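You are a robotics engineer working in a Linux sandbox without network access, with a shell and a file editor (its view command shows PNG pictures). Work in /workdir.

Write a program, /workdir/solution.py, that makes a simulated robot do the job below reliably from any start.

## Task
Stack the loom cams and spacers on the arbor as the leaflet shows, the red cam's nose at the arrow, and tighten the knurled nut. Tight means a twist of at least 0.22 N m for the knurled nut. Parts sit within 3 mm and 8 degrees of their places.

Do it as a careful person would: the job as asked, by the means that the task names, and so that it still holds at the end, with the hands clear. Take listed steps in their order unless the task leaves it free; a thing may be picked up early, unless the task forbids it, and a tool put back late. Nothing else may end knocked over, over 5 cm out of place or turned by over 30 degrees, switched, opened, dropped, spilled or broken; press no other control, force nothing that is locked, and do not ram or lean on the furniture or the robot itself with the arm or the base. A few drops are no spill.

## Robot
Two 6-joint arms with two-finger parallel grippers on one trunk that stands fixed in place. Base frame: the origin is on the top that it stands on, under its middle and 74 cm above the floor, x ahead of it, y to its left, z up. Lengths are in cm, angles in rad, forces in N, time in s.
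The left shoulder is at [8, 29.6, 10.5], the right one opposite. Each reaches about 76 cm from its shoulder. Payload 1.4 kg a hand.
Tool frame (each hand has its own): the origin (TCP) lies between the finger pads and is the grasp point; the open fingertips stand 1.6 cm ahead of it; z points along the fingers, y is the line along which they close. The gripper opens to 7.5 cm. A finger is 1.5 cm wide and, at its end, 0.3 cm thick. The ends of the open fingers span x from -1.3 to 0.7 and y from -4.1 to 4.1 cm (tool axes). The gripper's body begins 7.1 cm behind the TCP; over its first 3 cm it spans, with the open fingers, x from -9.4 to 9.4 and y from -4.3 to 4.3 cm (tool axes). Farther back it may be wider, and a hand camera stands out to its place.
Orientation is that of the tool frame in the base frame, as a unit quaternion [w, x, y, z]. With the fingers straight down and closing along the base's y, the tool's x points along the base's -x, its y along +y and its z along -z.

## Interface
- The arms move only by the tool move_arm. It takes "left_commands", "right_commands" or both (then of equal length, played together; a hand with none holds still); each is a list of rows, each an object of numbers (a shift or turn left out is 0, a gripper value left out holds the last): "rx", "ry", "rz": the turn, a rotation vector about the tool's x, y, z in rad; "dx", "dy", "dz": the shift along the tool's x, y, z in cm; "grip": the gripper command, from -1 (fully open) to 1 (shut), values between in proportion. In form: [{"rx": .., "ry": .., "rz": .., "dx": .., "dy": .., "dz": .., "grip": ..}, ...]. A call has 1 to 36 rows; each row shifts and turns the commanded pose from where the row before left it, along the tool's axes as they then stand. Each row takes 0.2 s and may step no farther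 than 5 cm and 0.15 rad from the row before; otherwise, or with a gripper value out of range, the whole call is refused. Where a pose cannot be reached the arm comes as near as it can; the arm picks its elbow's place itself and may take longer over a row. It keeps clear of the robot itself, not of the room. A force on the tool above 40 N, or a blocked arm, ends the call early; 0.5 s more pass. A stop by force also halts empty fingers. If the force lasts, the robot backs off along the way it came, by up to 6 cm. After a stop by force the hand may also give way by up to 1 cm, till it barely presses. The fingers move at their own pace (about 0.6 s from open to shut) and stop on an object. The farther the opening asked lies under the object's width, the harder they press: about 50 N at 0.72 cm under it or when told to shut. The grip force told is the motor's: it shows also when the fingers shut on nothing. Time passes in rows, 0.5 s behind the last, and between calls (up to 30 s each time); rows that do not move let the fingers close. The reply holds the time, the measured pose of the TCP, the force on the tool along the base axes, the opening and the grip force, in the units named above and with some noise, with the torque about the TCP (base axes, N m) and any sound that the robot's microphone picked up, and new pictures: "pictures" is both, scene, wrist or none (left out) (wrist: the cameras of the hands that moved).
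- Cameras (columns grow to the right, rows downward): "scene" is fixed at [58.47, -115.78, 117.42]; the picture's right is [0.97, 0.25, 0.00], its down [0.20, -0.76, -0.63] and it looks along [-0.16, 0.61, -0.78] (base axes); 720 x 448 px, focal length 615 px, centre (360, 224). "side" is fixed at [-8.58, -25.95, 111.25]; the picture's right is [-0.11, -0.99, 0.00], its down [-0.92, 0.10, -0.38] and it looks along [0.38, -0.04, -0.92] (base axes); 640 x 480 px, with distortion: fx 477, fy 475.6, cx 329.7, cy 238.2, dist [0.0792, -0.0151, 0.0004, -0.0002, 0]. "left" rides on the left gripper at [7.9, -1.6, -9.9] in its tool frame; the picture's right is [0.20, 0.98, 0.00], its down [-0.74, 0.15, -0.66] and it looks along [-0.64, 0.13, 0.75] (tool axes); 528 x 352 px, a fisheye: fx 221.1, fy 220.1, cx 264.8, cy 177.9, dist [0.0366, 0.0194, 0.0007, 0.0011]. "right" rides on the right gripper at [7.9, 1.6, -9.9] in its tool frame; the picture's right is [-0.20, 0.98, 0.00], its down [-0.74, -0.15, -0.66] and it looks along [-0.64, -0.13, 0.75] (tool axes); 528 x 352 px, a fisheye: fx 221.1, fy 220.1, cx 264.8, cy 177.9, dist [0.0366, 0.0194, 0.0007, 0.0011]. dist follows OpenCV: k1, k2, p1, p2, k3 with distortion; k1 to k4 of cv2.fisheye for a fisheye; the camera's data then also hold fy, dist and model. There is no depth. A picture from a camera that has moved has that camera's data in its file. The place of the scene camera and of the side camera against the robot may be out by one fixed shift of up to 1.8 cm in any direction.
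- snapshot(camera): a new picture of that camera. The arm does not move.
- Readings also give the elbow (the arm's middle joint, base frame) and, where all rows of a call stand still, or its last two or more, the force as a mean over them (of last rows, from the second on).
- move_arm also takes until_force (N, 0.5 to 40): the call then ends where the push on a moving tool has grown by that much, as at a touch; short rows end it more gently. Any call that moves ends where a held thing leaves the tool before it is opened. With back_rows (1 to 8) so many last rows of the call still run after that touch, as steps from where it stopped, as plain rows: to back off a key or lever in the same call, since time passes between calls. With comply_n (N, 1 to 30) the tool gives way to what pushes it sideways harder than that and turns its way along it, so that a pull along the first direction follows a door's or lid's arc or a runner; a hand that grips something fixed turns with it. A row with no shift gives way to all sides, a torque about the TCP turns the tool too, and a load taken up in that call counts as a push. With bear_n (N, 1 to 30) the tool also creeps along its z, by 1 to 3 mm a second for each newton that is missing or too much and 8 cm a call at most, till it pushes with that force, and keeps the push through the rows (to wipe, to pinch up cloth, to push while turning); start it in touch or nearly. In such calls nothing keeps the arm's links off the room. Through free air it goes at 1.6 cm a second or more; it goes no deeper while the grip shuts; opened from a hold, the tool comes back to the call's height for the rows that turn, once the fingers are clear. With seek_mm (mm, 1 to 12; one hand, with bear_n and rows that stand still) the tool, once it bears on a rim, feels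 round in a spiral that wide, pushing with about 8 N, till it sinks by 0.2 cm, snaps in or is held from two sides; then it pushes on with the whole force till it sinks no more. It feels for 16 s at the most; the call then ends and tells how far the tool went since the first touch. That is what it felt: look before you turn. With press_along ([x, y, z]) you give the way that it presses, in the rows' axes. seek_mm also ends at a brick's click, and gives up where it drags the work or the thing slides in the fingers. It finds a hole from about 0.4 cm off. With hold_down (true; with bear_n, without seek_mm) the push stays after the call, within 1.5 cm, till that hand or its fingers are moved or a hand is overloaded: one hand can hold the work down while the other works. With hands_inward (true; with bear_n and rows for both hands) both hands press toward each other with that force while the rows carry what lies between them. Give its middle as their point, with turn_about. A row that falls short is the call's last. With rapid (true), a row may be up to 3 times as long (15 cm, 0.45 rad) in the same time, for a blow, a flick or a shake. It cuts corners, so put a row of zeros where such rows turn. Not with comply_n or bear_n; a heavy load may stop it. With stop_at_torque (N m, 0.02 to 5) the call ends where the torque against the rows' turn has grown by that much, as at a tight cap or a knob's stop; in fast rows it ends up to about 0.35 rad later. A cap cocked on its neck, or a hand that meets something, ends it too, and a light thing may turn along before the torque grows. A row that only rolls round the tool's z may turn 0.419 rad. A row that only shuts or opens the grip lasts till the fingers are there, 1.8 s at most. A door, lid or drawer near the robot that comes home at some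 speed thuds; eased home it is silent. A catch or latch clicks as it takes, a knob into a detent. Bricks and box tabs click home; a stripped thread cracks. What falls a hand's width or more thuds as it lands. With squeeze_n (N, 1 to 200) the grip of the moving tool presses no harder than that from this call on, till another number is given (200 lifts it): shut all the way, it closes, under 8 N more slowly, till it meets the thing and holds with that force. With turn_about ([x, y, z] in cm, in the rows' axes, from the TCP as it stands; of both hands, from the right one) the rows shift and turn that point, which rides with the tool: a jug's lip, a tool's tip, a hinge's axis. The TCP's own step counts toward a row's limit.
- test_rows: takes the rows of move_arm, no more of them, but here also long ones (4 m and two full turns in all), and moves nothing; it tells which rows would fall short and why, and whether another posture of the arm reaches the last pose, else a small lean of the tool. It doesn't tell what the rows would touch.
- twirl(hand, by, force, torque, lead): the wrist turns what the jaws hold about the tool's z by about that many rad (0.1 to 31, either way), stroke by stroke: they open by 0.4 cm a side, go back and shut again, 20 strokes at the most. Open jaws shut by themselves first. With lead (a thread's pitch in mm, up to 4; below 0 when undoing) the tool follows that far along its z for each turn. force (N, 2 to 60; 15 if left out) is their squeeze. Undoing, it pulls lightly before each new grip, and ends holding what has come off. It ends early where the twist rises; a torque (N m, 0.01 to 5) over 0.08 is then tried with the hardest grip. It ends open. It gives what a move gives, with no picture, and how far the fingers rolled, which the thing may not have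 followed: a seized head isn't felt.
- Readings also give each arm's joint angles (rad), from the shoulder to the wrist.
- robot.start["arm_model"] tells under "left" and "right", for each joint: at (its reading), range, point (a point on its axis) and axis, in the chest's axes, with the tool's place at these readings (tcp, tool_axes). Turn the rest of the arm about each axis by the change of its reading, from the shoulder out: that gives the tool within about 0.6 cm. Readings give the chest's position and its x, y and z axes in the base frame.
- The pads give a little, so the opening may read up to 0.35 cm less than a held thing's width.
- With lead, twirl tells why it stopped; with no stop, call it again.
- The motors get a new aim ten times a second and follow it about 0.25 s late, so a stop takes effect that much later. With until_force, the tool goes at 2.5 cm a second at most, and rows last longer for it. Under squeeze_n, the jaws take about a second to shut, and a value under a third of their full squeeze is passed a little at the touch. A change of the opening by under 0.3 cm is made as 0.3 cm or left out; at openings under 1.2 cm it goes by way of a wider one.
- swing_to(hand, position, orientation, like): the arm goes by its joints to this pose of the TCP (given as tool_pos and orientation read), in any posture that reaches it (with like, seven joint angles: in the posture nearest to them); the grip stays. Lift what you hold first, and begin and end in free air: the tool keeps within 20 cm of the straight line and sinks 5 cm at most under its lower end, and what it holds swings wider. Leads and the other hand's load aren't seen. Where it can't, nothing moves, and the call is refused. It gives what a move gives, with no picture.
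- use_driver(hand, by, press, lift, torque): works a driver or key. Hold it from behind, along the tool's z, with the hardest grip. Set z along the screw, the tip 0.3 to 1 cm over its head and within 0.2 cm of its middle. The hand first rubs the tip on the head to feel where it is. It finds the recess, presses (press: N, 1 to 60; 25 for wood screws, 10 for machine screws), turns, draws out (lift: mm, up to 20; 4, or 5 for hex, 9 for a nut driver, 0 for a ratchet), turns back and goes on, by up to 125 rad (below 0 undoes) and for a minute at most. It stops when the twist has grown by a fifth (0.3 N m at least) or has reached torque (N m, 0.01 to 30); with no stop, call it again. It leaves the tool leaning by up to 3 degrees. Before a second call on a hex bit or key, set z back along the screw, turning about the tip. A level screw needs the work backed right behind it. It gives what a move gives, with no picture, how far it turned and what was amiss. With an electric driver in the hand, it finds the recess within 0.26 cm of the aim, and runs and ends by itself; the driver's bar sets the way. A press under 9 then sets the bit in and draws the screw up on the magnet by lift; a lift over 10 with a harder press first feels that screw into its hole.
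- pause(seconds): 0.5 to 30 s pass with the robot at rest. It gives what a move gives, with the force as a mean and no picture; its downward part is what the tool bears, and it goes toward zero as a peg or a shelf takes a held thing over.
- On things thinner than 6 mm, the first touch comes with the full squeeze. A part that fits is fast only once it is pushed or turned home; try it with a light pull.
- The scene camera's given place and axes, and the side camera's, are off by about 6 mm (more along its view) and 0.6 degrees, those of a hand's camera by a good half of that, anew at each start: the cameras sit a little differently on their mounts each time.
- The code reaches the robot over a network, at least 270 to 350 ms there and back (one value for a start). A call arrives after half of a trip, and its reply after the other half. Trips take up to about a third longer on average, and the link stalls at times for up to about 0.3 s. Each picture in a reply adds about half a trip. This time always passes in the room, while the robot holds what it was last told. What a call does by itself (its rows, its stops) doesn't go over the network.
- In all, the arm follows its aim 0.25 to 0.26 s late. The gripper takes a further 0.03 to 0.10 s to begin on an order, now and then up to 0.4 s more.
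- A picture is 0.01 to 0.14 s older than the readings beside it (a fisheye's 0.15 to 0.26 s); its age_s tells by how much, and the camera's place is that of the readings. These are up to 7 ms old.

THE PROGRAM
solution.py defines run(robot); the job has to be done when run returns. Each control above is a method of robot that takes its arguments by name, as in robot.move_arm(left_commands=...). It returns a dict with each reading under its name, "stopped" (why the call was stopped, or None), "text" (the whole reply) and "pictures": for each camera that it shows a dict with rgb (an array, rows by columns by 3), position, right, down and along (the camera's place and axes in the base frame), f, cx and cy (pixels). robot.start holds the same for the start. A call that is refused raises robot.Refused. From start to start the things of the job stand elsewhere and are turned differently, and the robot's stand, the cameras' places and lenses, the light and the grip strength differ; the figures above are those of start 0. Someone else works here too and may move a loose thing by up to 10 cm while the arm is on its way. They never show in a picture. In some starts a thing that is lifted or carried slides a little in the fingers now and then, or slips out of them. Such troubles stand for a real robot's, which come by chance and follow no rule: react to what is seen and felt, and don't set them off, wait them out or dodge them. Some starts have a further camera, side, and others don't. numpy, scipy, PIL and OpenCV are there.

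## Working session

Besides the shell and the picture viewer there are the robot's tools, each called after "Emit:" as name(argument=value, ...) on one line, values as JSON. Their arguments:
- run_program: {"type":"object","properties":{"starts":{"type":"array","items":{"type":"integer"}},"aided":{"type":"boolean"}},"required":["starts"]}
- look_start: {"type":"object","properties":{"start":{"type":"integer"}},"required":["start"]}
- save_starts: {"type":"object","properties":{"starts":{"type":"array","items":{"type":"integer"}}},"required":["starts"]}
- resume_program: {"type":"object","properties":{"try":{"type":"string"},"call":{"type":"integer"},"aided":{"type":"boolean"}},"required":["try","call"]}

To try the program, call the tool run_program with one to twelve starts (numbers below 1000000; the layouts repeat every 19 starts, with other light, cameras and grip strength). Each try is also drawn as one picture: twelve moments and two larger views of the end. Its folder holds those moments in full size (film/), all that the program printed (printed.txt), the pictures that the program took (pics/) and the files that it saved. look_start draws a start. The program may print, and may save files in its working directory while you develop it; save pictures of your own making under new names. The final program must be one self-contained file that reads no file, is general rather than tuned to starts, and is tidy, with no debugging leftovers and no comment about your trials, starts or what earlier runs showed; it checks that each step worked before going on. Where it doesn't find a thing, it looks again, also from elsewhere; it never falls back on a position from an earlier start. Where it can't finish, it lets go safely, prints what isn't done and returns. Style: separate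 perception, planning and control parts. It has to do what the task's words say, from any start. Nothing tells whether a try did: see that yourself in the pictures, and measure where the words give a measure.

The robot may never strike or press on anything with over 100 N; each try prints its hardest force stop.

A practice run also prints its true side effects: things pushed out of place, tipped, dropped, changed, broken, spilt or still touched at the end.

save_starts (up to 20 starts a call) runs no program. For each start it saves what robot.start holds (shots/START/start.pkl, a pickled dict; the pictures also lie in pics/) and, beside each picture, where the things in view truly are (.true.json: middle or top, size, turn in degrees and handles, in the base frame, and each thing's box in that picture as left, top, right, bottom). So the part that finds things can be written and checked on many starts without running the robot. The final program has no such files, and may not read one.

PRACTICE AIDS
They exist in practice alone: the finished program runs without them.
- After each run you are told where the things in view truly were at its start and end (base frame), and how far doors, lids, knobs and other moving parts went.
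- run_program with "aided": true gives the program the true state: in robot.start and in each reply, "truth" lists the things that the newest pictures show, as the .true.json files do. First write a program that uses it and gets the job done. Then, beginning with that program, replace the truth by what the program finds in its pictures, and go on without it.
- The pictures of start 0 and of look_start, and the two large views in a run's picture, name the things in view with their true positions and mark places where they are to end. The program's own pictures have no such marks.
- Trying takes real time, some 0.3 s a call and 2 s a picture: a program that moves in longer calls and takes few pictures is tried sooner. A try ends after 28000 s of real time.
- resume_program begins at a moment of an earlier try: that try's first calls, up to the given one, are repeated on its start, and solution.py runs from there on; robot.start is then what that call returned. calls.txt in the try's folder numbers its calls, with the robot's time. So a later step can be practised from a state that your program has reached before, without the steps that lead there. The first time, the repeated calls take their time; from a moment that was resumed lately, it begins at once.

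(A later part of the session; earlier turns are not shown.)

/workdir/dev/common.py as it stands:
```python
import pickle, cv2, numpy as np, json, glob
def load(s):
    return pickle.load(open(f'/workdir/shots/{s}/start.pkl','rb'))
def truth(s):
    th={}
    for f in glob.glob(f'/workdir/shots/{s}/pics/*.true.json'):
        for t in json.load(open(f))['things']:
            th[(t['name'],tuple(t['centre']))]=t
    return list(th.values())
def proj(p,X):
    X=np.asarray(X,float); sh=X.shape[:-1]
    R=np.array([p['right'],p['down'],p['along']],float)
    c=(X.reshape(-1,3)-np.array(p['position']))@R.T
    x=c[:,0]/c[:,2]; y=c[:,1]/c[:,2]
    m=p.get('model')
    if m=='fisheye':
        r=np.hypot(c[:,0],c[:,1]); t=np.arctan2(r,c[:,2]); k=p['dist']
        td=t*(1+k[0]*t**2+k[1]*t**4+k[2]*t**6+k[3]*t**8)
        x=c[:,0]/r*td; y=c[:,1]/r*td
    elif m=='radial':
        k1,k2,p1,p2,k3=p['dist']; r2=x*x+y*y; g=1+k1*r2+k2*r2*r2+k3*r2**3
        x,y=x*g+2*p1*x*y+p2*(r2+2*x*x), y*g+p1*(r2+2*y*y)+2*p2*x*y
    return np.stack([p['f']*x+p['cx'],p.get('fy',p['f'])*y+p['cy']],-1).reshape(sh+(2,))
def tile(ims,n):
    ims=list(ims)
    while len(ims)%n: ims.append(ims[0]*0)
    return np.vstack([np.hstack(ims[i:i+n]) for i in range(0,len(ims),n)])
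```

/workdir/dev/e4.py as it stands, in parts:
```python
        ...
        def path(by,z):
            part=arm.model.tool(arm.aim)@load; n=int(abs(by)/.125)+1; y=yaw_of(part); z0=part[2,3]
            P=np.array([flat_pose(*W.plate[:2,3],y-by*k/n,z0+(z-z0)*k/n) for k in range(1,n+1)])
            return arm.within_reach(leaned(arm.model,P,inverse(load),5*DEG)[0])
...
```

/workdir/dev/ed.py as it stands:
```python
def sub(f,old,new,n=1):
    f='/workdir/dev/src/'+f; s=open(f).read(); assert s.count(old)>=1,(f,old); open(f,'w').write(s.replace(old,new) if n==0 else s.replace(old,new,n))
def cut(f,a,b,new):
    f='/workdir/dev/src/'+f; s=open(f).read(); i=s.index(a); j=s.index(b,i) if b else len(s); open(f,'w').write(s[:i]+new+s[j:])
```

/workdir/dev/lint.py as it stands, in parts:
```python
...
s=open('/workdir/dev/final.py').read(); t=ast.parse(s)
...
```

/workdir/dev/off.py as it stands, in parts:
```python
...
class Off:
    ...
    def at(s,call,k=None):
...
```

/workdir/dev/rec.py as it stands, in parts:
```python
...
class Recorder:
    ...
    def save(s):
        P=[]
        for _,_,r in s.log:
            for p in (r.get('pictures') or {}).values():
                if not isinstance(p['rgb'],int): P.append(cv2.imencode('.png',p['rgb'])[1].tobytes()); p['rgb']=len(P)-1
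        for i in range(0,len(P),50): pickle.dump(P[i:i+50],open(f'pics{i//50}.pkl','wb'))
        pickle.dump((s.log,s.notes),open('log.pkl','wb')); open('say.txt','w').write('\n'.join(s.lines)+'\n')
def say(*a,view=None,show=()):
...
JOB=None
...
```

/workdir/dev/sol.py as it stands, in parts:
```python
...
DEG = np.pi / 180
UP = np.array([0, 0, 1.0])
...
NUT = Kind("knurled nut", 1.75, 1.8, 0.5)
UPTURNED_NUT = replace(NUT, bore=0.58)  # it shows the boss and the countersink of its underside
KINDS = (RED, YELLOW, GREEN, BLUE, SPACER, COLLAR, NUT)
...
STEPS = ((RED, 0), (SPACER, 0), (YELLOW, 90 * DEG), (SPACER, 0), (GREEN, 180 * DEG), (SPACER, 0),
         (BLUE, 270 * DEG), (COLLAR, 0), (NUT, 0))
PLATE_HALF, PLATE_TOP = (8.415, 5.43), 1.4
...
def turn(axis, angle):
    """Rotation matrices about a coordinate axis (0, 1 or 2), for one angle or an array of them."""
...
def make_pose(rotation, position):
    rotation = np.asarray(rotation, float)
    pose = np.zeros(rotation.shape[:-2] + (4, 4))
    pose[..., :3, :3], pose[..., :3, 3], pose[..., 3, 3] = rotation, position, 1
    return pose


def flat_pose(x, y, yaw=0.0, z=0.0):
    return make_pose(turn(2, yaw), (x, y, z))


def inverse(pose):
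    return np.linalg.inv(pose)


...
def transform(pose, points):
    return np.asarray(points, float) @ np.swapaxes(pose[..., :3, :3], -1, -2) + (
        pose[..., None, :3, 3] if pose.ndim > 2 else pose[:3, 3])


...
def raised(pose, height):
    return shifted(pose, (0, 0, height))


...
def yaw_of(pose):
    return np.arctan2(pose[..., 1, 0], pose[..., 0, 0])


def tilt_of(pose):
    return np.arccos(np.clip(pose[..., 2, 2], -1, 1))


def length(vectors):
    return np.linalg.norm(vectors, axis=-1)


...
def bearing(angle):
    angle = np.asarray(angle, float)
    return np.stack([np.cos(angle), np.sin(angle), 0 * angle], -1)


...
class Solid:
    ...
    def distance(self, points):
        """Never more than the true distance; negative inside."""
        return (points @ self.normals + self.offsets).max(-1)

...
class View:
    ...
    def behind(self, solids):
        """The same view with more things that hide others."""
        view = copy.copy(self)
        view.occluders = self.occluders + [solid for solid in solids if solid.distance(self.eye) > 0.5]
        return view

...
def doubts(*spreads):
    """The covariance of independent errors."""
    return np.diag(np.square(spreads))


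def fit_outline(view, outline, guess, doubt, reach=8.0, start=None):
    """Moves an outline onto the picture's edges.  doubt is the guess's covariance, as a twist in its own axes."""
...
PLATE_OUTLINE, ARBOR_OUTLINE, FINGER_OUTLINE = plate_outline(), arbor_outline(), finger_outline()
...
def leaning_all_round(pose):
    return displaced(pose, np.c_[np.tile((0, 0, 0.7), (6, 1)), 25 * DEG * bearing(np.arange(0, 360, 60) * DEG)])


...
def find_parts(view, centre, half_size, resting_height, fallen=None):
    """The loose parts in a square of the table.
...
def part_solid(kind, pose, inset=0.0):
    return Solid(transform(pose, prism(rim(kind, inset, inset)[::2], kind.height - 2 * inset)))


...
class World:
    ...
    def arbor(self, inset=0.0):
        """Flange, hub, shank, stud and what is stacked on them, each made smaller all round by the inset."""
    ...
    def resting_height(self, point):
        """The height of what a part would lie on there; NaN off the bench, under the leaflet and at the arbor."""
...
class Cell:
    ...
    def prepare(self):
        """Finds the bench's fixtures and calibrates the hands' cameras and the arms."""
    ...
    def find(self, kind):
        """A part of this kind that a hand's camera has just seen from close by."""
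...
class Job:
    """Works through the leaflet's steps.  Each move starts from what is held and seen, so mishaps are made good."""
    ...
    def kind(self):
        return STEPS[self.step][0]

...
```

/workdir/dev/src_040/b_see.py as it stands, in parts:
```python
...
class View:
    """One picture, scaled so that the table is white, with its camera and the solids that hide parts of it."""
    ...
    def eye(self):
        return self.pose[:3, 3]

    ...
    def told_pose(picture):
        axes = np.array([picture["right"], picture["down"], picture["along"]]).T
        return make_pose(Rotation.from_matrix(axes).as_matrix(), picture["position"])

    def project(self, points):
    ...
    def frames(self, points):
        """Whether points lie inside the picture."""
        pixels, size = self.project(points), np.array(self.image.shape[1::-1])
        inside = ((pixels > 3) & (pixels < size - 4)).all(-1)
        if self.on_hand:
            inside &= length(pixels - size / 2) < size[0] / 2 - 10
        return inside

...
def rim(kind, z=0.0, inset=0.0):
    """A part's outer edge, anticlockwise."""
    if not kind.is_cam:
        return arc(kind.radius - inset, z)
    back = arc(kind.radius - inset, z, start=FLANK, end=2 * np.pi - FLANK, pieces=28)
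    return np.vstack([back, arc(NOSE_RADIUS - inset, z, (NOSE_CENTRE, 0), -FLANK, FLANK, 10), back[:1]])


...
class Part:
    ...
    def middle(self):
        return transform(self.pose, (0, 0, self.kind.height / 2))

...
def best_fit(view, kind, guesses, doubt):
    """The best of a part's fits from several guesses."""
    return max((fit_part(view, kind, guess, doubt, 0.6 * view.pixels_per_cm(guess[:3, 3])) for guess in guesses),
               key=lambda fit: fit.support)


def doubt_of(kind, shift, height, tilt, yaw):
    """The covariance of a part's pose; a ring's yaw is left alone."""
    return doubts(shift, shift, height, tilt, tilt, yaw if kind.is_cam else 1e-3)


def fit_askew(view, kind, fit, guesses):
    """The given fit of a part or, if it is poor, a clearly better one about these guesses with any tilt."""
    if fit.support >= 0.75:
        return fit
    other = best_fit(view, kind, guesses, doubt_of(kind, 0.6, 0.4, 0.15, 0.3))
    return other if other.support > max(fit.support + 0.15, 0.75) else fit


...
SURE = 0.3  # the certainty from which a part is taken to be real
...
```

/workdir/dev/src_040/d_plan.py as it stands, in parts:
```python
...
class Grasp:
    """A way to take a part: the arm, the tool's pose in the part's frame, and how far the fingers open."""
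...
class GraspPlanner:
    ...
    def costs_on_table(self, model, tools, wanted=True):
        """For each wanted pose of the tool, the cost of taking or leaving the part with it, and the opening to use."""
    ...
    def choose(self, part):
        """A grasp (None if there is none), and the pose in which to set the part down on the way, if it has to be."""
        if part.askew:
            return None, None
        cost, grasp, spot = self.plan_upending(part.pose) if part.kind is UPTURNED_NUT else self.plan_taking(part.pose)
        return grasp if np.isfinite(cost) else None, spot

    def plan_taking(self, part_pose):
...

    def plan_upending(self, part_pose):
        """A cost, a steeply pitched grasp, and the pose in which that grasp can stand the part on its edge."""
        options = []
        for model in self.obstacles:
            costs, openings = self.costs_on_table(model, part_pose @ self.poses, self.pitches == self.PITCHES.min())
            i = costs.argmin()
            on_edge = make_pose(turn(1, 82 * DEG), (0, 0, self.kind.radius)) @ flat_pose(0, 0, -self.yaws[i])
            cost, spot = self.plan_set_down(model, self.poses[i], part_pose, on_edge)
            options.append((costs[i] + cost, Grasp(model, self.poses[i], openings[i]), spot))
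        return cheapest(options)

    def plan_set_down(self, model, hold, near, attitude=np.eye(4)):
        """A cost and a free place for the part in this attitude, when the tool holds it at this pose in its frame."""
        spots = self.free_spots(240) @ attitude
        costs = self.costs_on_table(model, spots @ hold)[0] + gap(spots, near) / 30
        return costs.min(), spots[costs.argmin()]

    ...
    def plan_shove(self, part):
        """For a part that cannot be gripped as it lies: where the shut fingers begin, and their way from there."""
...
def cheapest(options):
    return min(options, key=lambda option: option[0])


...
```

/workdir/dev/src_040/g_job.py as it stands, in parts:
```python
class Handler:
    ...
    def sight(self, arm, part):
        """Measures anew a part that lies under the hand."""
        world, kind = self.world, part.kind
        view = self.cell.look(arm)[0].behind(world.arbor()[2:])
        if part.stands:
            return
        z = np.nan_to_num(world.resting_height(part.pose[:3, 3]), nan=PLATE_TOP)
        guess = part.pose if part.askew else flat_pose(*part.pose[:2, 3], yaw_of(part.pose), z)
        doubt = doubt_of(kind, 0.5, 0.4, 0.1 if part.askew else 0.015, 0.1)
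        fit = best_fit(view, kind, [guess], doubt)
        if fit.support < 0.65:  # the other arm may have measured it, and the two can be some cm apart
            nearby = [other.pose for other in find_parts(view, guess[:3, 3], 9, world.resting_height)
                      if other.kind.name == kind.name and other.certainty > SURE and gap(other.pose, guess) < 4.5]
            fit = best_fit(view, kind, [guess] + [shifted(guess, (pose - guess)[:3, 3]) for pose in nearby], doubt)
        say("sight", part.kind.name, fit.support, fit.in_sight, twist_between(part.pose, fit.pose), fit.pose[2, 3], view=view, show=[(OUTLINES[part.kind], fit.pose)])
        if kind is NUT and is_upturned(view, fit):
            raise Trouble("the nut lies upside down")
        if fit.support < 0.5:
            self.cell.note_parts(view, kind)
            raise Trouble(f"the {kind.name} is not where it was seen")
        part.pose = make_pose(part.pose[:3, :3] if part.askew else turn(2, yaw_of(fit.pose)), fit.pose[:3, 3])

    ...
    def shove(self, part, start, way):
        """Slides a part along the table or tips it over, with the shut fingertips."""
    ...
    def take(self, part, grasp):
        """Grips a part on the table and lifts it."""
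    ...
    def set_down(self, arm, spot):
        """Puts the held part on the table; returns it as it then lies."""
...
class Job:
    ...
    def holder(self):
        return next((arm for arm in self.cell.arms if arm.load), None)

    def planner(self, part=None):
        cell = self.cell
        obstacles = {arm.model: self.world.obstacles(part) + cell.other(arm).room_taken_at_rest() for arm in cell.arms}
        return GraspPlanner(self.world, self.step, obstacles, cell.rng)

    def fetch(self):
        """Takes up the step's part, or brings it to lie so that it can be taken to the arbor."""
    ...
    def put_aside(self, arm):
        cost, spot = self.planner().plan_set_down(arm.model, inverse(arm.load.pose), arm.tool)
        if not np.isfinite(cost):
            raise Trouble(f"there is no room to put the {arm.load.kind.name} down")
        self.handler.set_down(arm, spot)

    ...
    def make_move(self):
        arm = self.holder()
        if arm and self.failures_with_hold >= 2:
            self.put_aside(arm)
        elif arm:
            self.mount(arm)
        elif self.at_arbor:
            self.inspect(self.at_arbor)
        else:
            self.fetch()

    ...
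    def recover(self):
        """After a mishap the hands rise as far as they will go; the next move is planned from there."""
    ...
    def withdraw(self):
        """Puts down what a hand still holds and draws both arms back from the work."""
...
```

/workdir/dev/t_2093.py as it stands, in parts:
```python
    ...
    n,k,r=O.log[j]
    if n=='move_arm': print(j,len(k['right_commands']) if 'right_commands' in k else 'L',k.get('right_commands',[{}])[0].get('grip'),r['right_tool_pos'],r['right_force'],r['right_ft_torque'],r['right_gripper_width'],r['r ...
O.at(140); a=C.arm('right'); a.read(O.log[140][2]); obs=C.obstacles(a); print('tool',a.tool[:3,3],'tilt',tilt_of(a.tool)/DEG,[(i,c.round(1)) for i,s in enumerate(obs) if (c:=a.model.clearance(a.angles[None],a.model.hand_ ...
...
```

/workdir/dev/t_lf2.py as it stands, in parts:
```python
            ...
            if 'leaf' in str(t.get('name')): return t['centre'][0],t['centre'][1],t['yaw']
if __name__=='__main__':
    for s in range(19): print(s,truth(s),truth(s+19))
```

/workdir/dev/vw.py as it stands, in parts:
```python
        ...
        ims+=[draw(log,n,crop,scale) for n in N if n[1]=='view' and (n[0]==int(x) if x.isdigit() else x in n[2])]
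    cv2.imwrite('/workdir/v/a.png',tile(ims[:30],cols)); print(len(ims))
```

```bash
cd /workdir/dev; export OMP_NUM_THREADS=1 OPENBLAS_NUM_THREADS=1; sed -n '/^def doubt_of/,/^def is_upturned/p' src/b_see.py; sed -n '/^@dataclass(eq=False)/,/^def /p' src/b_see.py | head -70; cat > t_76003.py <<'E'
from off import *
import json,os
def load(f):
    p=json.load(open(f)); p['rgb']=cv2.imread(f[:-5]+'.png')[:,:,::-1].copy(); return p
NUTP=np.array([33.4,14.0,1.5])
def near():
    for f in sorted(glob.glob('/workdir/runs/041_start76003/pics/*_left.json'),key=lambda f:int(os.path.basename(f).split('_')[0])):
        n=int(os.path.basename(f).split('_')[0]); p=load(f); v=View(p,View.told_pose(p),[],NUTP)
        if n>440 and length(v.eye-NUTP)<26 and v.frames(NUTP[None])[0]: yield n,v
if __name__=='__main__':
    ims=[]
    for n,v in near():
        c=v.project(NUTP[None])[0]; im=cv2.getRectSubPix(np.ascontiguousarray(v.lens['rgb'][:,:,::-1]),(110,110),tuple(map(float,c))); im=cv2.resize(im,(220,220),interpolation=cv2.INTER_CUBIC); cv2.putText(im,f'{n} {length(v.eye-NUTP):.0f}',(3,14),0,.5,(0,0,255)); ims.append(im)
    print(len(ims)); cv2.imwrite('/workdir/v/a.png',tile(ims[:24],6))
E
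python t_76003.py
```

```text
def doubt_of(kind, shift, height, tilt, yaw):
    """The covariance of a part's pose; a ring's yaw is left alone."""
    return doubts(shift, shift, height, tilt, tilt, yaw if kind.is_cam else 1e-3)


def fit_askew(view, kind, fit, guesses):
    """The given fit of a part or, if it is poor, a clearly better one about these guesses with any tilt."""
    if fit.support >= 0.75:
        return fit
    other = best_fit(view, kind, guesses, doubt_of(kind, 0.6, 0.4, 0.15, 0.3))
    return other if other.support > max(fit.support + 0.15, 0.75) else fit


def leaning_all_round(pose):
    return displaced(pose, np.c_[np.tile((0, 0, 0.7), (6, 1)), 25 * DEG * bearing(np.arange(0, 360, 60) * DEG)])


def may_lean(kind, place, resting_height):
    """Loose parts may lean on each other; the nut is the last of them, so it needs an edge on the bench."""
    heights = [resting_height(point) for point in transform(place, arc(kind.radius + 1, pieces=12))]
    return kind is not NUT or np.ptp(heights) != 0


def is_upturned(view, fit):
@dataclass(eq=False)
class Part:
    """A loose part as a camera saw it, with a measure from 0 to 1 of how sure that is."""
    kind: Kind
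    pose: np.ndarray
    certainty: float = 1.0
    seen_closely: bool = False

    @property
    def trust(self):
        return self.certainty * (2 if self.seen_closely else 1)

    @property
    def middle(self):
        return transform(self.pose, (0, 0, self.kind.height / 2))

    @property
    def askew(self):
        """Whether it leans on something or stands on its edge."""
        return tilt_of(self.pose) > 10 * DEG

    @property
    def stands(self):
        return tilt_of(self.pose) > 65 * DEG

    def best_seen_from(self):
        """The directions from which a camera tells it best: above, but before either face for a standing cam."""
        if self.stands and self.kind.is_cam:
            return 0.8 * UP + 0.6 * np.outer((1, -1), self.pose[:3, 2])
        return [UP]

    def discs(self):
        """The middles of its round body and of a cam's nose."""
        half = self.kind.height / 2
        return transform(self.pose, [(0, 0, half), (NOSE_CENTRE * self.kind.is_cam, 0, half)])[:, :2]

    def overlaps(self, other):
        return length(self.discs()[:, None] - other.discs()).min() < 2.0


def best_fit(view, kind, guesses, doubt):
114
```

View /workdir/v/a.png

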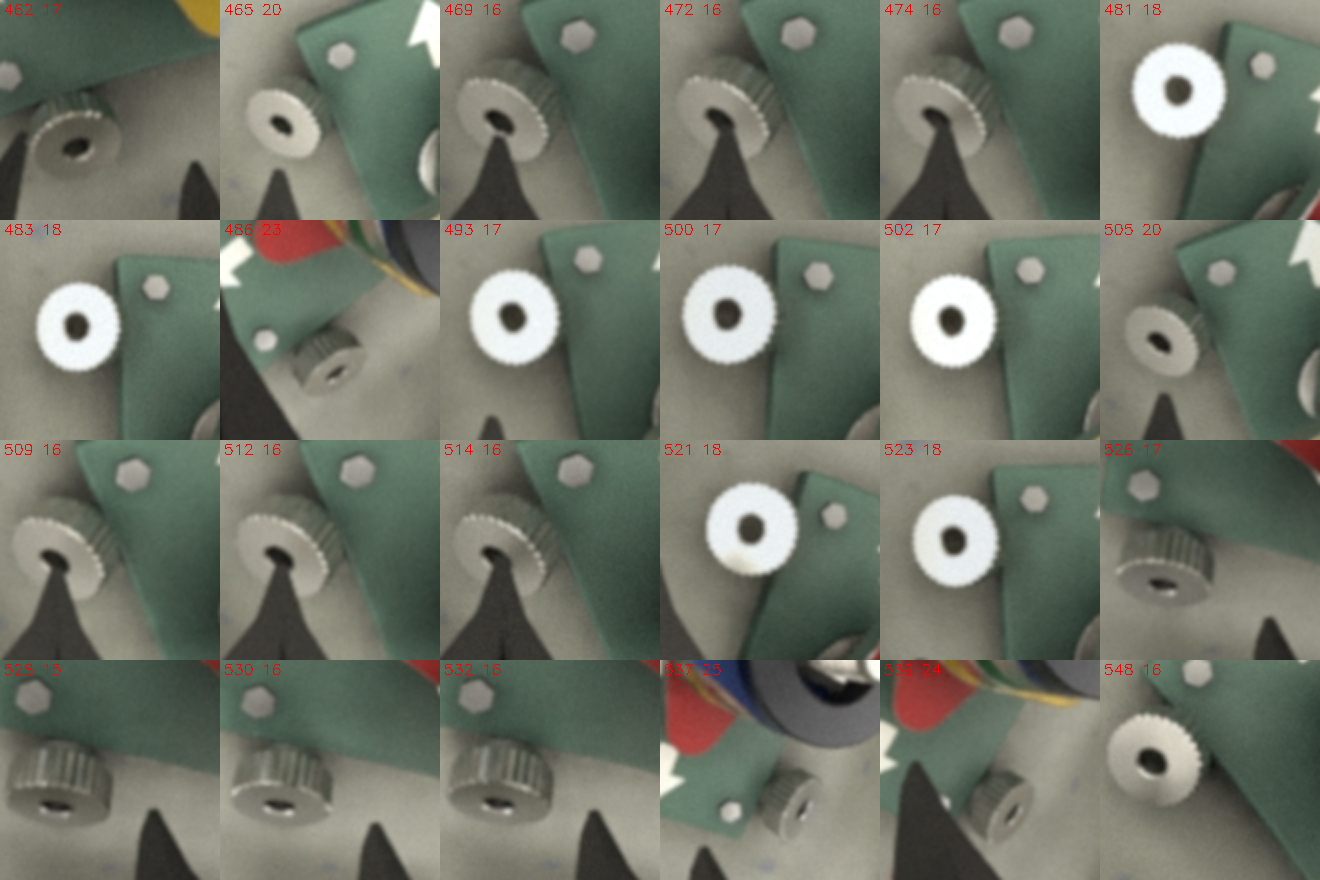

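```bash
cd /workdir/runs/041_start76003; wc -l calls.txt; awk '$2>880 && $2<1030' calls.txt | tr '\n' ';' | sed 's/ s move_arm/m/g; s/ s snapshot/S/g'; echo; ls pics | grep png | sort -n | awk -F_ '$1>430 && $1<500' | tr '\n' ' '
```

```text
908 calls.txt
405 881.7m;406 884.3m;407 884.6S;408 890.7m;409 892.3m;410 892.6S;411 900.8m;412 901.0S;413 909.7m;414 913.9m;415 914.2S;416 918.9m;417 925.5m;418 925.8S;419 928.8m;420 930.0m;421 931.2m;422 931.5S;423 933.0m;424 934.2m;425 934.5S;426 936.0m;427 936.3S;428 938.4m;429 942.2m;430 943.5m;431 945.3m;432 949.6m;433 949.9S;434 954.1m;435 954.4S;436 963.5m;437 966.9m;438 967.2S;439 976.2m;440 981.4m;441 981.7S;442 982.2S;443 994.5m;444 998.5m;445 998.8S;446 1007.7m;447 1011.7m;448 1012.0S;449 1012.5S;450 1024.8m;451 1028.0m;452 1028.3S;
434_right.png 440_left.png 443_left.png 446_left.png 448_left.png 450_left.png 453_left.png 457_left.png 459_left.png 462_left.png 465_left.png 469_left.png 472_left.png 474_left.png 481_left.png 483_left.png 486_left.png 489_scene.png 490_side.png 493_left.png 496_scene.png 497_side.png 
```

Emit:
save_starts(starts=[76003])

```text
shots/76003: start.pkl, pics/000_scene.true.json, pics/000_right.true.json, pics/000_left.true.json, pics/000_side.true.json
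```

```bash
cd /workdir/dev; export OMP_NUM_THREADS=1 OPENBLAS_NUM_THREADS=1; cat > t_76003b.py <<'E'
from t_76003 import *
st=pickle.load(open('/workdir/shots/76003/start.pkl','rb')); J=Job(types.SimpleNamespace(start=st)); W=J.world
W.plate=flat_pose(32.37,22.75,-135*DEG); W.stack=[k for k,_ in STEPS[:8]]; a=J.cell.arms[0]
def anchored():
    for n,v in near():
        fit=fit_outline(v.behind(W.arbor(0.25)[2:]),PLATE_OUTLINE,W.plate,doubts(1.5,1.5,1,.06,.06,.06),22)
        if fit.support<0.5 or fit.in_sight<0.25: continue
        pose=W.plate@inverse(fit.pose)@v.pose
        yield n,View(v.lens,pose,[],NUTP).behind(W.arbor()[2:])
if __name__=='__main__':
  k=0
  for n,v in anchored():
    if n in (469,472,474,509,512,514): continue
    k+=1
    if k>45: break
    P=[p for p in find_parts(v,NUTP,9,W.resting_height,NUT) if p.kind.name==NUT.name and length(p.middle-NUTP)<3.5]
    ray=v.eye-NUTP; true=np.sin(31*DEG)*bearing(-45*DEG)+np.cos(31*DEG)*UP
    print(n,'slant %.0f off-face %.0f'%(np.arccos(ray[2]/length(ray))/DEG,np.arccos(ray@true/length(ray))/DEG),[(p.kind is NUT,round(float(p.certainty),2),round(tilt_of(p.pose)/DEG),round(np.arctan2(p.pose[1,2],p.pose[0,2])/DEG),(p.middle-NUTP).round(1).tolist()) for p in P])
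E
python t_76003b.py
```

```text
465 slant 24 off-face 45 [(True, 0.24, 0, -40, [0.7, -0.2, -0.7])]
481 slant 19 off-face 12 [(True, 0.21, 1, -75, [0.5, -0.2, 0.1])]
483 slant 9 off-face 23 [(True, 0.48, 0, 65, [0.3, -0.2, -0.6])]
486 slant 32 off-face 63 []
493 slant 8 off-face 23 [(True, 0.43, 0, 92, [0.4, -0.2, -0.6])]
500 slant 9 off-face 22 [(True, 0.41, 30, -47, [0.1, 0.1, -0.1])]
502 slant 8 off-face 25 [(True, 0.51, 0, 65, [0.3, -0.2, -0.6])]
505 slant 23 off-face 45 [(True, 0.29, 0, -28, [0.8, -0.2, -0.8])]
521 slant 20 off-face 13 [(True, 0.31, 1, -62, [0.3, -0.3, 0.0])]
523 slant 8 off-face 23 [(True, 0.47, 0, 127, [0.2, -0.3, -0.7])]
537 slant 32 off-face 63 []
539 slant 33 off-face 64 []
552 slant 23 off-face 38 [(True, 0.7, 29, -46, [0.1, 0.1, 0.3])]
555 slant 29 off-face 41 []
559 slant 30 off-face 41 []
562 slant 30 off-face 42 []
580 slant 31 off-face 62 []
595 slant 15 off-face 33 [(True, 0.73, 31, -44, [-0.0, 0.0, 0.0])]
602 slant 20 off-face 34 []
606 slant 19 off-face 33 []
616 slant 13 off-face 31 [(True, 0.75, 29, -49, [0.0, 0.0, 0.2])]
628 slant 33 off-face 64 []
635 slant 9 off-face 22 [(True, 0.27, 31, -47, [-0.1, -0.0, -0.1])]
637 slant 7 off-face 25 [(True, 0.53, 30, -49, [-0.0, -0.0, -0.1])]
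641 slant 22 off-face 38 [(True, 0.68, 30, -45, [0.1, 0.0, 0.2])]
643 slant 29 off-face 40 []
647 slant 30 off-face 41 []
651 slant 30 off-face 41 []
661 slant 14 off-face 31 [(True, 0.78, 31, -46, [0.0, 0.0, 0.2])]
664 slant 20 off-face 34 []
687 slant 32 off-face 62 []
689 slant 36 off-face 67 []
696 slant 10 off-face 22 [(True, 0.61, 31, -46, [-0.0, -0.0, -0.0])]
700 slant 24 off-face 39 [(True, 0.7, 30, -45, [0.1, 0.1, 0.3])]
704 slant 29 off-face 41 []
708 slant 29 off-face 41 []
712 slant 29 off-face 42 []
743 slant 15 off-face 32 [(True, 0.71, 30, -49, [0.0, 0.0, 0.3])]
751 slant 19 off-face 34 []
753 slant 20 off-face 34 []
773 slant 34 off-face 65 []
780 slant 9 off-face 23 [(True, 0.55, 0, 77, [0.2, -0.3, -0.7])]
806 slant 8 off-face 23 [(True, 0.49, 30, -50, [-0.0, -0.0, -0.0])]
810 slant 24 off-face 38 [(True, 0.69, 30, -44, [0.1, 0.1, 0.3])]
814 slant 29 off-face 41 []
```

```bash
cd /workdir/dev; export OMP_NUM_THREADS=1 OPENBLAS_NUM_THREADS=1; sed -n '/^def best_fit/,/^def doubt_of/p' src/b_see.py; cat > t_76003c.py <<'E'
from t_76003b import *
def spy(view,kind,fit,guesses):
    other=best_fit(view,kind,guesses,doubt_of(kind,0.6,0.4,0.15,0.3))
    if length(fit.pose[:3,3]-NUTP)<4: print(N,'flat %.2f askew %.2f tilt %.0f dir %.0f'%(fit.support,other.support,tilt_of(other.pose)/DEG,np.arctan2(other.pose[1,2],other.pose[0,2])/DEG))
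    return fit
sol.fit_askew=spy
for N,v in anchored():
    if N in (465,481,483,493,500,502,505,521,523,635,637,696,780,806,552,595): find_parts(v,NUTP,9,W.resting_height,NUT)
E
python t_76003c.py
```

```text
def best_fit(view, kind, guesses, doubt):
    """The best of a part's fits from several guesses."""
    return max((fit_part(view, kind, guess, doubt, 0.6 * view.pixels_per_cm(guess[:3, 3])) for guess in guesses),
               key=lambda fit: fit.support)


def doubt_of(kind, shift, height, tilt, yaw):
465 flat 0.40 askew 0.50 tilt 26 dir 81
481 flat 0.90 askew 0.94 tilt 26 dir -43
481 flat 0.35 askew 0.52 tilt 22 dir 133
483 flat 0.77 askew 0.92 tilt 30 dir -49
493 flat 0.77 askew 0.92 tilt 30 dir -46
500 flat 0.71 askew 0.88 tilt 30 dir -47
502 flat 0.75 askew 0.87 tilt 30 dir -50
505 flat 0.46 askew 0.52 tilt 37 dir 167
521 flat 0.81 askew 0.90 tilt 23 dir -72
521 flat 0.40 askew 0.58 tilt 25 dir -153
523 flat 0.75 askew 0.96 tilt 31 dir -51
552 flat 0.48 askew 1.00 tilt 29 dir -46
595 flat 0.56 askew 1.00 tilt 31 dir -44
635 flat 0.69 askew 0.87 tilt 31 dir -47
637 flat 0.65 askew 0.88 tilt 30 dir -49
696 flat 0.71 askew 0.90 tilt 31 dir -46
780 flat 0.77 askew 0.94 tilt 31 dir -51
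806 flat 0.73 askew 0.90 tilt 30 dir -50
```

```bash
cd /workdir/dev; export OMP_NUM_THREADS=1 OPENBLAS_NUM_THREADS=1; cat > t_false2.py <<'E'
from off import *
import os
out=[]
for d in sorted(glob.glob('/workdir/runs/040_start*'))[int(sys.argv[1])::2]:
    O=Off(os.path.basename(d))
    for l in O.lines:
        if ' plan ' not in l: continue
        call=int(l.split()[0]); w=l[l.index(']')+1:].split(); 
        if float(w[0])>10: continue
        v=O.at(call); W=O.J.world
        if O.J.step>8 or not v.on_hand: continue
        kind=O.J.kind; xy=np.array(l[l.index('[')+1:l.index(']')].split(),float); part=min([p for p in W.parts if p.kind.name==kind.name],key=lambda p:length(p.pose[:3,3]-xy))
        v=v.behind(W.arbor()[2:]); guess=flat_pose(*(part.pose[:2,3]+np.random.normal(0,.1,2)),yaw_of(part.pose),np.nan_to_num(W.resting_height(part.pose[:3,3])))
        f=best_fit(v,part.kind,[guess],doubt_of(kind,0.6,0.45,0.02,0.3)); o=best_fit(v,part.kind,leaning_all_round(guess),doubt_of(kind,0.6,0.4,0.15,0.3))
        out.append((kind.name,f.support,o.support,tilt_of(o.pose)/DEG))
        if o.support>f.support+0.07: print(O.run,call,kind.name,'flat %.2f askew %.2f tilt %.0f'%out[-1][1:],flush=True)
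print(len(out))
for k in KINDS: print(k.name,np.sort([o[1] for o in out if o[0]==k.name])[:6])
E
(python t_false2.py 0 > /tmp/b0.txt &  python t_false2.py 1 > /tmp/b1.txt; wait); cat /tmp/b0.txt /tmp/b1.txt
```

```text
040_start95000 148 spacer flat 0.90 askew 1.00 tilt 11
040_start95000 220 spacer flat 0.92 askew 1.00 tilt 3
040_start95000 426 knurled nut flat 0.73 askew 0.81 tilt 18
040_start95003 75 spacer flat 0.83 askew 1.00 tilt 27
040_start95003 302 thrust collar flat 0.83 askew 0.94 tilt 11
040_start95003 336 knurled nut flat 0.81 askew 0.88 tilt 14
040_start95007 330 knurled nut flat 0.71 askew 0.81 tilt 10
040_start95007 353 knurled nut flat 0.69 askew 0.79 tilt 19
040_start95013 333 knurled nut flat 0.73 askew 0.85 tilt 13
040_start95022 61 spacer flat 0.87 askew 0.98 tilt 14
040_start95022 232 spacer flat 0.88 askew 0.98 tilt 12
040_start95022 312 thrust collar flat 0.87 askew 0.98 tilt 11
040_start95032 162 spacer flat 0.88 askew 1.00 tilt 15
040_start95032 227 spacer flat 0.90 askew 1.00 tilt 8
040_start95032 288 thrust collar flat 0.87 askew 0.96 tilt 13
040_start95032 323 knurled nut flat 0.69 askew 0.81 tilt 22
040_start95032 348 knurled nut flat 0.62 askew 0.75 tilt 22
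68
red cam [1. 1. 1. 1. 1. 1.]
yellow cam [1. 1. 1. 1. 1. 1.]
green cam [1. 1. 1. 1. 1. 1.]
blue cam [1. 1. 1. 1. 1. 1.]
spacer [0.83 0.87 0.88 0.88 0.9  0.9 ]
thrust collar [0.83 0.87 0.87 0.88 0.9  0.9 ]
knurled nut [0.62 0.69 0.69 0.69 0.71 0.73]
040_start95001 95 spacer flat 0.92 askew 1.00 tilt 8
040_start95001 175 spacer flat 0.83 askew 1.00 tilt 12
040_start95001 250 spacer flat 0.81 askew 0.98 tilt 15
040_start95001 317 thrust collar flat 0.87 askew 0.96 tilt 15
040_start95001 330 thrust collar flat 0.77 askew 0.94 tilt 8
040_start95001 400 knurled nut flat 0.69 askew 0.81 tilt 14
040_start95006 60 spacer flat 0.87 askew 0.96 tilt 15
040_start95006 332 thrust collar flat 0.88 askew 0.96 tilt 8
040_start95006 364 knurled nut flat 0.67 askew 0.81 tilt 14
040_start95008 169 spacer flat 0.87 askew 1.00 tilt 16
040_start95008 234 spacer flat 0.88 askew 1.00 tilt 12
040_start95008 297 thrust collar flat 0.85 askew 0.96 tilt 10
040_start95008 336 knurled nut flat 0.62 askew 0.73 tilt 18
040_start95019 217 spacer flat 0.83 askew 0.96 tilt 9
040_start95019 236 spacer flat 0.77 askew 0.96 tilt 21
040_start95019 332 thrust collar flat 0.79 askew 0.96 tilt 22
040_start95019 385 knurled nut flat 0.67 askew 0.75 tilt 15
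040_start95025 301 thrust collar flat 0.83 askew 0.92 tilt 28
040_start95025 343 knurled nut flat 0.83 askew 0.90 tilt 14
040_start95051 349 knurled nut flat 0.63 askew 0.83 tilt 22
040_start95051 373 knurled nut flat 0.81 askew 0.90 tilt 16
040_start95051 412 knurled nut flat 0.73 askew 0.85 tilt 17
70
red cam [1. 1. 1. 1. 1. 1.]
yellow cam [1. 1. 1. 1. 1. 1.]
green cam [1. 1. 1. 1. 1. 1.]
blue cam [1. 1. 1. 1. 1. 1.]
spacer [0.77 0.81 0.83 0.83 0.87 0.87]
thrust collar [0.77 0.79 0.83 0.85 0.87 0.88]
knurled nut [0.62 0.63 0.67 0.67 0.69 0.73]
```

```bash
cd /workdir; export OMP_NUM_THREADS=1 OPENBLAS_NUM_THREADS=1; grep -n "fit_askew\|plan_upending" dev/src/*.py; python - <<'E'
import sys; sys.path.insert(0,'/workdir/dev')
from ed import sub,cut
cut('b_see.py','def fit_askew(','def leaning_all_round','''def fit_askew(view, kind, fit, guesses):
    """The given fit of a part or, if it is poor, a clearly better one about these guesses with any tilt.

    The nut's plain face shows a lean only faintly, so for it a steep fit has only to be the better one.
    """
    is_nut = kind.name == NUT.name
    if fit.support >= 0.75 and not is_nut:
        return fit
    other = best_fit(view, kind, guesses, doubt_of(kind, 0.6, 0.4, 0.15, 0.3))
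    lead = 0 if is_nut and tilt_of(other.pose) > 24 * DEG else 0.15
    return other if other.support > max(fit.support + lead, 0.75) else fit


''')
sub('d_plan.py','''        if part.askew:
            return None, None
        cost, grasp, spot = self.plan_upending(part.pose) if part.kind is UPTURNED_NUT else self.plan_taking(part.pose)
''','''        if part.stands:
            return None, None
        upset = part.askew or part.kind is UPTURNED_NUT
        cost, grasp, spot = self.plan_righting(part) if upset else self.plan_taking(part.pose)
''')
cut('d_plan.py','    def plan_upending(','    def plan_set_down(','''    def plan_righting(self, part):
        """A cost, a grasp, and the pose in which that grasp is to leave the part.

        A leaning part is gripped across its lean and laid flat; an upturned one is gripped steeply and stood on edge.
        """
        tools, options = part.pose @ self.poses, []
        wanted = abs(tools[:, 2, 1]) < 6 * DEG if part.askew else self.pitches == self.PITCHES.min()
        for model in self.obstacles:
            costs, openings = self.costs_on_table(model, tools, wanted)
            i = (costs + (self.pitches / (30 * DEG)) ** 2).argmin()
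            on_edge = make_pose(turn(1, 82 * DEG), (0, 0, self.kind.radius)) @ flat_pose(0, 0, -self.yaws[i])
            cost, spot = self.plan_set_down(model, self.poses[i], part.pose, np.eye(4) if part.askew else on_edge)
            options.append((costs[i] + cost, Grasp(model, self.poses[i], openings[i]), spot))
        return cheapest(options)

''')
sub('g_job.py','''        if arm and self.failures_with_hold >= 2:
''','''        if arm and (self.failures_with_hold >= 2 or arm.load.kind is UPTURNED_NUT):
''')
E
cat > dev/e12.py <<'E'
class T(Job):
    forced=0
    @property
    def step(s): return s.forced
def lean_it(J,rng):
    W=J.world; part=J.cell.find(J.kind); P=J.planner(part); g,spot=P.choose(part)
    if part.askew or part.kind is UPTURNED_NUT or g is None: return False
    arm=J.handler.take(part,g); P=J.planner(); n=300; X,Y=PLATE_HALF; d=rng.uniform(0.3,0.8)
    side=rng.choice([-1,1],n); long=rng.random(n)<0.7
    xy=np.where(long[:,None],np.c_[rng.uniform(-X+2,X-2,n),side*(Y+d)],np.c_[side*(X+d),rng.uniform(-Y+2,Y-2,n)])
    spots=W.plate@make_pose(turn(2,rng.uniform(-np.pi,np.pi,n)),np.c_[xy,np.full(n,PLATE_TOP)])
    c=P.costs_on_table(arm.model,raised(spots,1.2)@inverse(arm.load.pose))[0]+rng.uniform(0,1.5,n)
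    out=transform(spots,rim(J.kind,0.5)); room=np.min([part_solid(p.kind,p.pose).distance(out).min(1) for p in W.parts if p.certainty>SURE]+[s.distance(out).min(1) for s in W.arbor()],0)
    c[room<1.5]=np.inf
    if not np.isfinite(c.min()): J.put_aside(arm); return False
    p=J.handler.set_down(arm,spots[c.argmin()]); W.fallen.add(J.kind); say('LEANED',J.kind.name,xy[c.argmin()],d); return True
def run(robot):
    global JOB
    R=Recorder(robot); J=JOB=T(R); rng=np.random.default_rng(int(abs(robot.start['left_force'][0])*1000+abs(robot.start['right_force'][2])*100))
    try:
        J.cell.prepare()
        for J.forced in (8,8,8,7,1,0,2):
            try:
                if not lean_it(J,rng): print('no lean',J.kind.name)
                for k in range(5):
                    try:
                        part=J.cell.find(J.kind); line=f'{J.kind.name} {k} tilt {tilt_of(part.pose)/DEG:.0f} up {part.kind is UPTURNED_NUT} z {part.middle[2]:.1f} at {transform(inverse(J.world.plate),part.middle)[:2]}'
                        g,spot=J.planner(part).choose(part); print(len(R.log),line,'grip' if g else 'shove')
                        if not part.askew and part.kind is J.kind and g: break
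                        J.fetch()
                    except Trouble as t: print('  T',t); J.recover(); J.holder() and J.put_aside(J.holder())
                if J.forced==8 and not getattr(J,'dragged',0):
                    J.dragged=1; P=J.planner(part); s,way=P.plan_shove(part); was=part.middle.copy(); J.handler.shove(part,s,way); print('drag',way[-1],J.cell.find(NUT).middle-was)
            except Trouble as t: print('T',t); J.recover(); J.holder() and J.put_aside(J.holder())
        J.withdraw()
    except Exception: print(traceback.format_exc()[-900:])
    print('calls',len(R.log)); R.save()
E
python dev/build.py dev/rec.py dev/e12.py; python dev/lint.py; python -c "import solution"; cd dev; python t_76003b.py | grep -E "^(48[13]|493|502|52[13]|780)"
```

```text
dev/src/b_see.py:359:def fit_askew(view, kind, fit, guesses):
dev/src/b_see.py:486:                    fit = fit_askew(view, seen_as, fit, leaning_all_round(guess))
dev/src/d_plan.py:210:        cost, grasp, spot = self.plan_upending(part.pose) if part.kind is UPTURNED_NUT else self.plan_taking(part.pose)
dev/src/d_plan.py:229:    def plan_upending(self, part_pose):
once: ['__add__']
undefined: {'refusal', 'trouble'}
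2090 lines; 0 long []
481 slant 19 off-face 12 [(True, 0.22, 26, -43, [0.2, 0.0, -0.0])]
483 slant 9 off-face 23 [(True, 0.57, 30, -49, [0.1, 0.1, -0.1])]
493 slant 8 off-face 23 [(True, 0.52, 30, -46, [0.1, 0.1, -0.0])]
502 slant 8 off-face 25 [(True, 0.59, 30, -50, [0.1, 0.2, -0.1])]
521 slant 20 off-face 13 [(True, 0.31, 1, -62, [0.3, -0.3, 0.0])]
523 slant 8 off-face 23 [(True, 0.6, 31, -51, [-0.0, 0.0, -0.1])]
780 slant 9 off-face 23 [(True, 0.67, 31, -51, [-0.0, 0.0, 0.0])]
```

Emit:
run_program(starts=[3,5,9,13], aided=true)

```text
start 3: the program ran to its end; ended at 892 s after 374 calls; force stops 0; side effects: none; picture: runs/043_start3/film.png
truly, at the start (base frame, cm): loom cam middle [47.5, 24.0, 0.6], turned 19.0 degrees; cam spacer middle [25.4, 42.2, 0.6], turned -144.0 degrees; loom cam middle [20.7, -9.9, 0.6], turned -125.0 degrees; cam spacer middle [47.5, 40.3, 0.6], turned 166.0 degrees; loom cam middle [44.1, 55.8, 0.6], turned -123.0 degrees; cam spacer middle [29.6, 9.1, 0.6], turned 140.0 degrees; loom cam middle [23.2, 14.4, 0.6], turned 50.0 degrees; thrust collar middle [26.0, 31.2, 0.5], turned -166.0 degrees; knurled nut middle [23.2, -22.0, 0.9], turned -33.0 degrees
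truly, at the end (base frame, cm): loom cam middle [34.6, 10.9, 0.6], turned -131.0 degrees; cam spacer middle [25.4, 42.2, 0.6], turned -144.0 degrees; loom cam middle [21.6, -8.8, 0.6], turned -14.0 degrees; cam spacer middle [47.5, 40.3, 0.6], turned 166.0 degrees; loom cam middle [44.1, 55.8, 0.6], turned -123.0 degrees; cam spacer middle [39.3, 31.3, 1.2], turned -25.0 degrees; loom cam middle [23.2, 14.4, 0.6], turned 50.0 degrees; thrust collar middle [41.2, 29.2, 0.5], turned 97.0 degrees; knurled nut middle [38.0, 18.7, 1.6], turned -134.0 degrees
no lean knurled nut
50 knurled nut 0 tilt 0 up False z 0.8 at [21.8  14.97] grip
drag [ 4.    0.   -1.21] [0.19 0.45 0.42]
106 knurled nut 0 tilt 90 up False z 1.8 at [-10.64  -8.34] shove
121 knurled nut 1 tilt 0 up True z 0.4 at [-12.05  -7.98] grip
156 knurled nut 2 tilt 0 up False z 1.0 at [-19.28 -16.12] grip
180 knurled nut 0 tilt 0 up False z 1.2 at [-1.12  7.45] grip
209 thrust collar 0 tilt 0 up False z 1.0 at [-9.71  0.74] grip
233 spacer 0 tilt 0 up False z 1.4 at [-10.98  -1.05] shove
  T the left hand does not get to the spacer
256 spacer 1 tilt 0 up False z 0.4 at [ -8.84 -18.75] grip
282 red cam 0 tilt 27 up False z 1.6 at [4.96 6.49] shove
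304 red cam 1 tilt 0 up False z 1.1 at [4.96 6.64] shove
331 red cam 2 tilt 27 up False z 1.6 at [4.96 6.51] shove
346 red cam 3 tilt 0 up False z 0.6 at [5.62 9.86] grip
no lean yellow cam
371 yellow cam 0 tilt 0 up False z 0.9 at [30.52 14.13] grip
calls 375

start 5: the program ran to its end; ended at 1534 s after 411 calls; force stops 0; side effects: none; picture: runs/043_start5/film.png
truly, at the start (base frame, cm): loom cam middle [33.7, 23.5, 0.6], turned 105.0 degrees; cam spacer middle [39.7, 33.2, 0.6], turned -38.0 degrees; loom cam middle [30.8, -25.1, 0.6], turned 179.0 degrees; cam spacer middle [32.1, 36.0, 0.6], turned 80.0 degrees; loom cam middle [22.5, 28.2, 0.6], turned -140.0 degrees; cam spacer middle [15.4, -0.2, 0.6], turned 157.0 degrees; loom cam middle [36.0, -7.7, 0.6], turned -177.0 degrees; thrust collar middle [13.0, -16.2, 0.5], turned 150.0 degrees; knurled nut middle [44.1, -12.8, 0.9], turned -59.0 degrees; cam leaflet middle [60.3, 2.9, 13.3], turned -91.0 degrees
truly, at the end (base frame, cm): loom cam middle [33.7, 23.5, 0.6], turned 105.0 degrees; cam spacer middle [39.7, 33.2, 0.6], turned -38.0 degrees; loom cam middle [30.8, -25.1, 0.6], turned 179.0 degrees; cam spacer middle [32.1, 36.0, 0.6], turned 80.0 degrees; loom cam middle [22.5, 28.2, 0.6], turned -140.0 degrees; cam spacer middle [15.4, -0.2, 0.6], turned 157.0 degrees; loom cam middle [36.0, -7.7, 0.6], turned -177.0 degrees; thrust collar middle [13.0, -16.2, 0.5], turned 150.0 degrees; knurled nut middle [19.5, 1.0, 1.8], turned 91.0 degrees
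  T no knurled nut is to be found
  T no knurled nut is to be found
  T no knurled nut is to be found
  T no knurled nut is to be found
  T no knurled nut is to be found
Traceback (most recent call last):
  File "solution.py", line 2190, in run
    J.dragged=1; P=J.planner(part); s,way=P.plan_shove(part); was=part.middle.copy(); J.handler.shove(part,s,way); print('drag',way[-1],J.cell.find(NUT).middle-was)
                             ^^^^
UnboundLocalError: cannot access local variable 'part' where it is not associated with a value

calls 412

start 9: the program ran to its end; ended at 1738 s after 467 calls; force stops 0; side effects: none; picture: runs/043_start9/film.png
truly, at the start (base frame, cm): loom cam middle [36.6, 13.1, 0.6], turned -39.0 degrees; cam spacer middle [29.5, 22.3, 0.6], turned -61.0 degrees; loom cam middle [34.1, -14.3, 0.6], turned 153.0 degrees; cam spacer middle [34.8, 39.5, 0.6], turned -37.0 degrees; loom cam middle [15.6, 43.0, 0.6], turned 92.0 degrees; cam spacer middle [7.9, -8.9, 0.6], turned -154.0 degrees; loom cam middle [22.6, -5.7, 0.6], turned 176.0 degrees; thrust collar middle [15.8, 5.3, 0.5], turned 153.0 degrees; knurled nut middle [33.8, -28.3, 0.9], turned 176.0 degrees; cam leaflet middle [60.1, 4.3, 13.3], turned -96.0 degrees
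truly, at the end (base frame, cm): loom cam middle [36.6, 13.1, 0.6], turned -39.0 degrees; cam spacer middle [29.5, 22.3, 0.6], turned -61.0 degrees; loom cam middle [34.1, -14.3, 0.6], turned 153.0 degrees; cam spacer middle [34.8, 39.5, 0.6], turned -37.0 degrees; loom cam middle [15.6, 43.0, 0.6], turned 92.0 degrees; cam spacer middle [7.9, -8.9, 0.6], turned -154.0 degrees; loom cam middle [22.6, -5.7, 0.6], turned 176.0 degrees; thrust collar middle [15.8, 5.3, 0.5], turned 153.0 degrees; knurled nut middle [27.2, -1.6, 1.7], turned -39.0 degrees
  T no knurled nut is to be found
  T no knurled nut is to be found
  T no knurled nut is to be found
  T no knurled nut is to be found
  T no knurled nut is to be found
Traceback (most recent call last):
  File "solution.py", line 2190, in run
    J.dragged=1; P=J.planner(part); s,way=P.plan_shove(part); was=part.middle.copy(); J.handler.shove(part,s,way); print('drag',way[-1],J.cell.find(NUT).middle-was)
                             ^^^^
UnboundLocalError: cannot access local variable 'part' where it is not associated with a value

calls 468

start 13: the program ran to its end; ended at 751 s after 313 calls; force stops 0; side effects: none; picture: runs/043_start13/film.png
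truly, at the start (base frame, cm): loom cam middle [47.8, 27.1, 0.6], turned -5.0 degrees; cam spacer middle [29.9, 32.4, 0.6], turned 68.0 degrees; loom cam middle [18.1, 1.5, 0.6], turned 168.0 degrees; cam spacer middle [56.1, 36.5, 0.6], turned 153.0 degrees; loom cam middle [33.2, 50.7, 0.6], turned 125.0 degrees; cam spacer middle [17.0, 32.4, 0.6], turned 152.0 degrees; loom cam middle [40.2, 15.0, 0.6], turned 24.0 degrees; thrust collar middle [-0.5, 13.8, 0.5], turned -28.0 degrees; knurled nut middle [18.8, -12.8, 0.9], turned -132.0 degrees; cam leaflet middle [54.5, 3.4, 13.3], turned -131.0 degrees
truly, at the end (base frame, cm): loom cam middle [23.7, 16.1, 1.4], turned -95.0 degrees; cam spacer middle [32.4, 38.6, 0.6], turned 67.0 degrees; loom cam middle [41.6, 22.0, 1.4], turned 27.0 degrees; cam spacer middle [56.1, 36.5, 0.6], turned 153.0 degrees; loom cam middle [33.2, 50.7, 0.6], turned 125.0 degrees; cam spacer middle [41.6, 26.7, 1.5], turned -166.0 degrees; loom cam middle [40.2, 15.0, 0.6], turned 24.0 degrees; thrust collar middle [-0.5, 13.8, 0.5], turned -28.0 degrees; knurled nut middle [22.4, -9.1, 0.9], turned 138.0 degrees; cam leaflet middle [54.5, 3.4, 13.3], turned -131.0 degrees
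no lean knurled nut
49 knurled nut 0 tilt 0 up False z 0.8 at [30.85 15.48] grip
drag [ 4.   0.  -1.2] [-0.04 -0.05 -0.05]
no lean knurled nut
89 knurled nut 0 tilt 0 up False z 1.4 at [29.62 16.86] grip
no lean knurled nut
112 knurled nut 0 tilt 0 up False z 1.0 at [29.51 15.64] grip
T the left arm stopped short: out of reach
150 spacer 0 tilt 0 up False z 1.7 at [-9.37  3.7 ] grip
173 red cam 0 tilt 1 up False z 1.2 at [ 9.37 -1.89] shove
188 red cam 1 tilt 2 up False z 1.5 at [10.   -2.18] grip
212 yellow cam 0 tilt 0 up False z 0.7 at [-4.05  6.75] shove
240 yellow cam 1 tilt 0 up False z 0.7 at [-4.39  6.81] shove
  T the yellow cam is not where it was seen
253 yellow cam 2 tilt 1 up False z 1.1 at [-4.48  6.65] shove
  T the yellow cam is not where it was seen
275 yellow cam 3 tilt 26 up False z 1.5 at [-4.48  6.57] shove
296 yellow cam 4 tilt 0 up False z 0.8 at [-4.69  6.97] shove
  T the yellow cam is not where it was seen
calls 314
```

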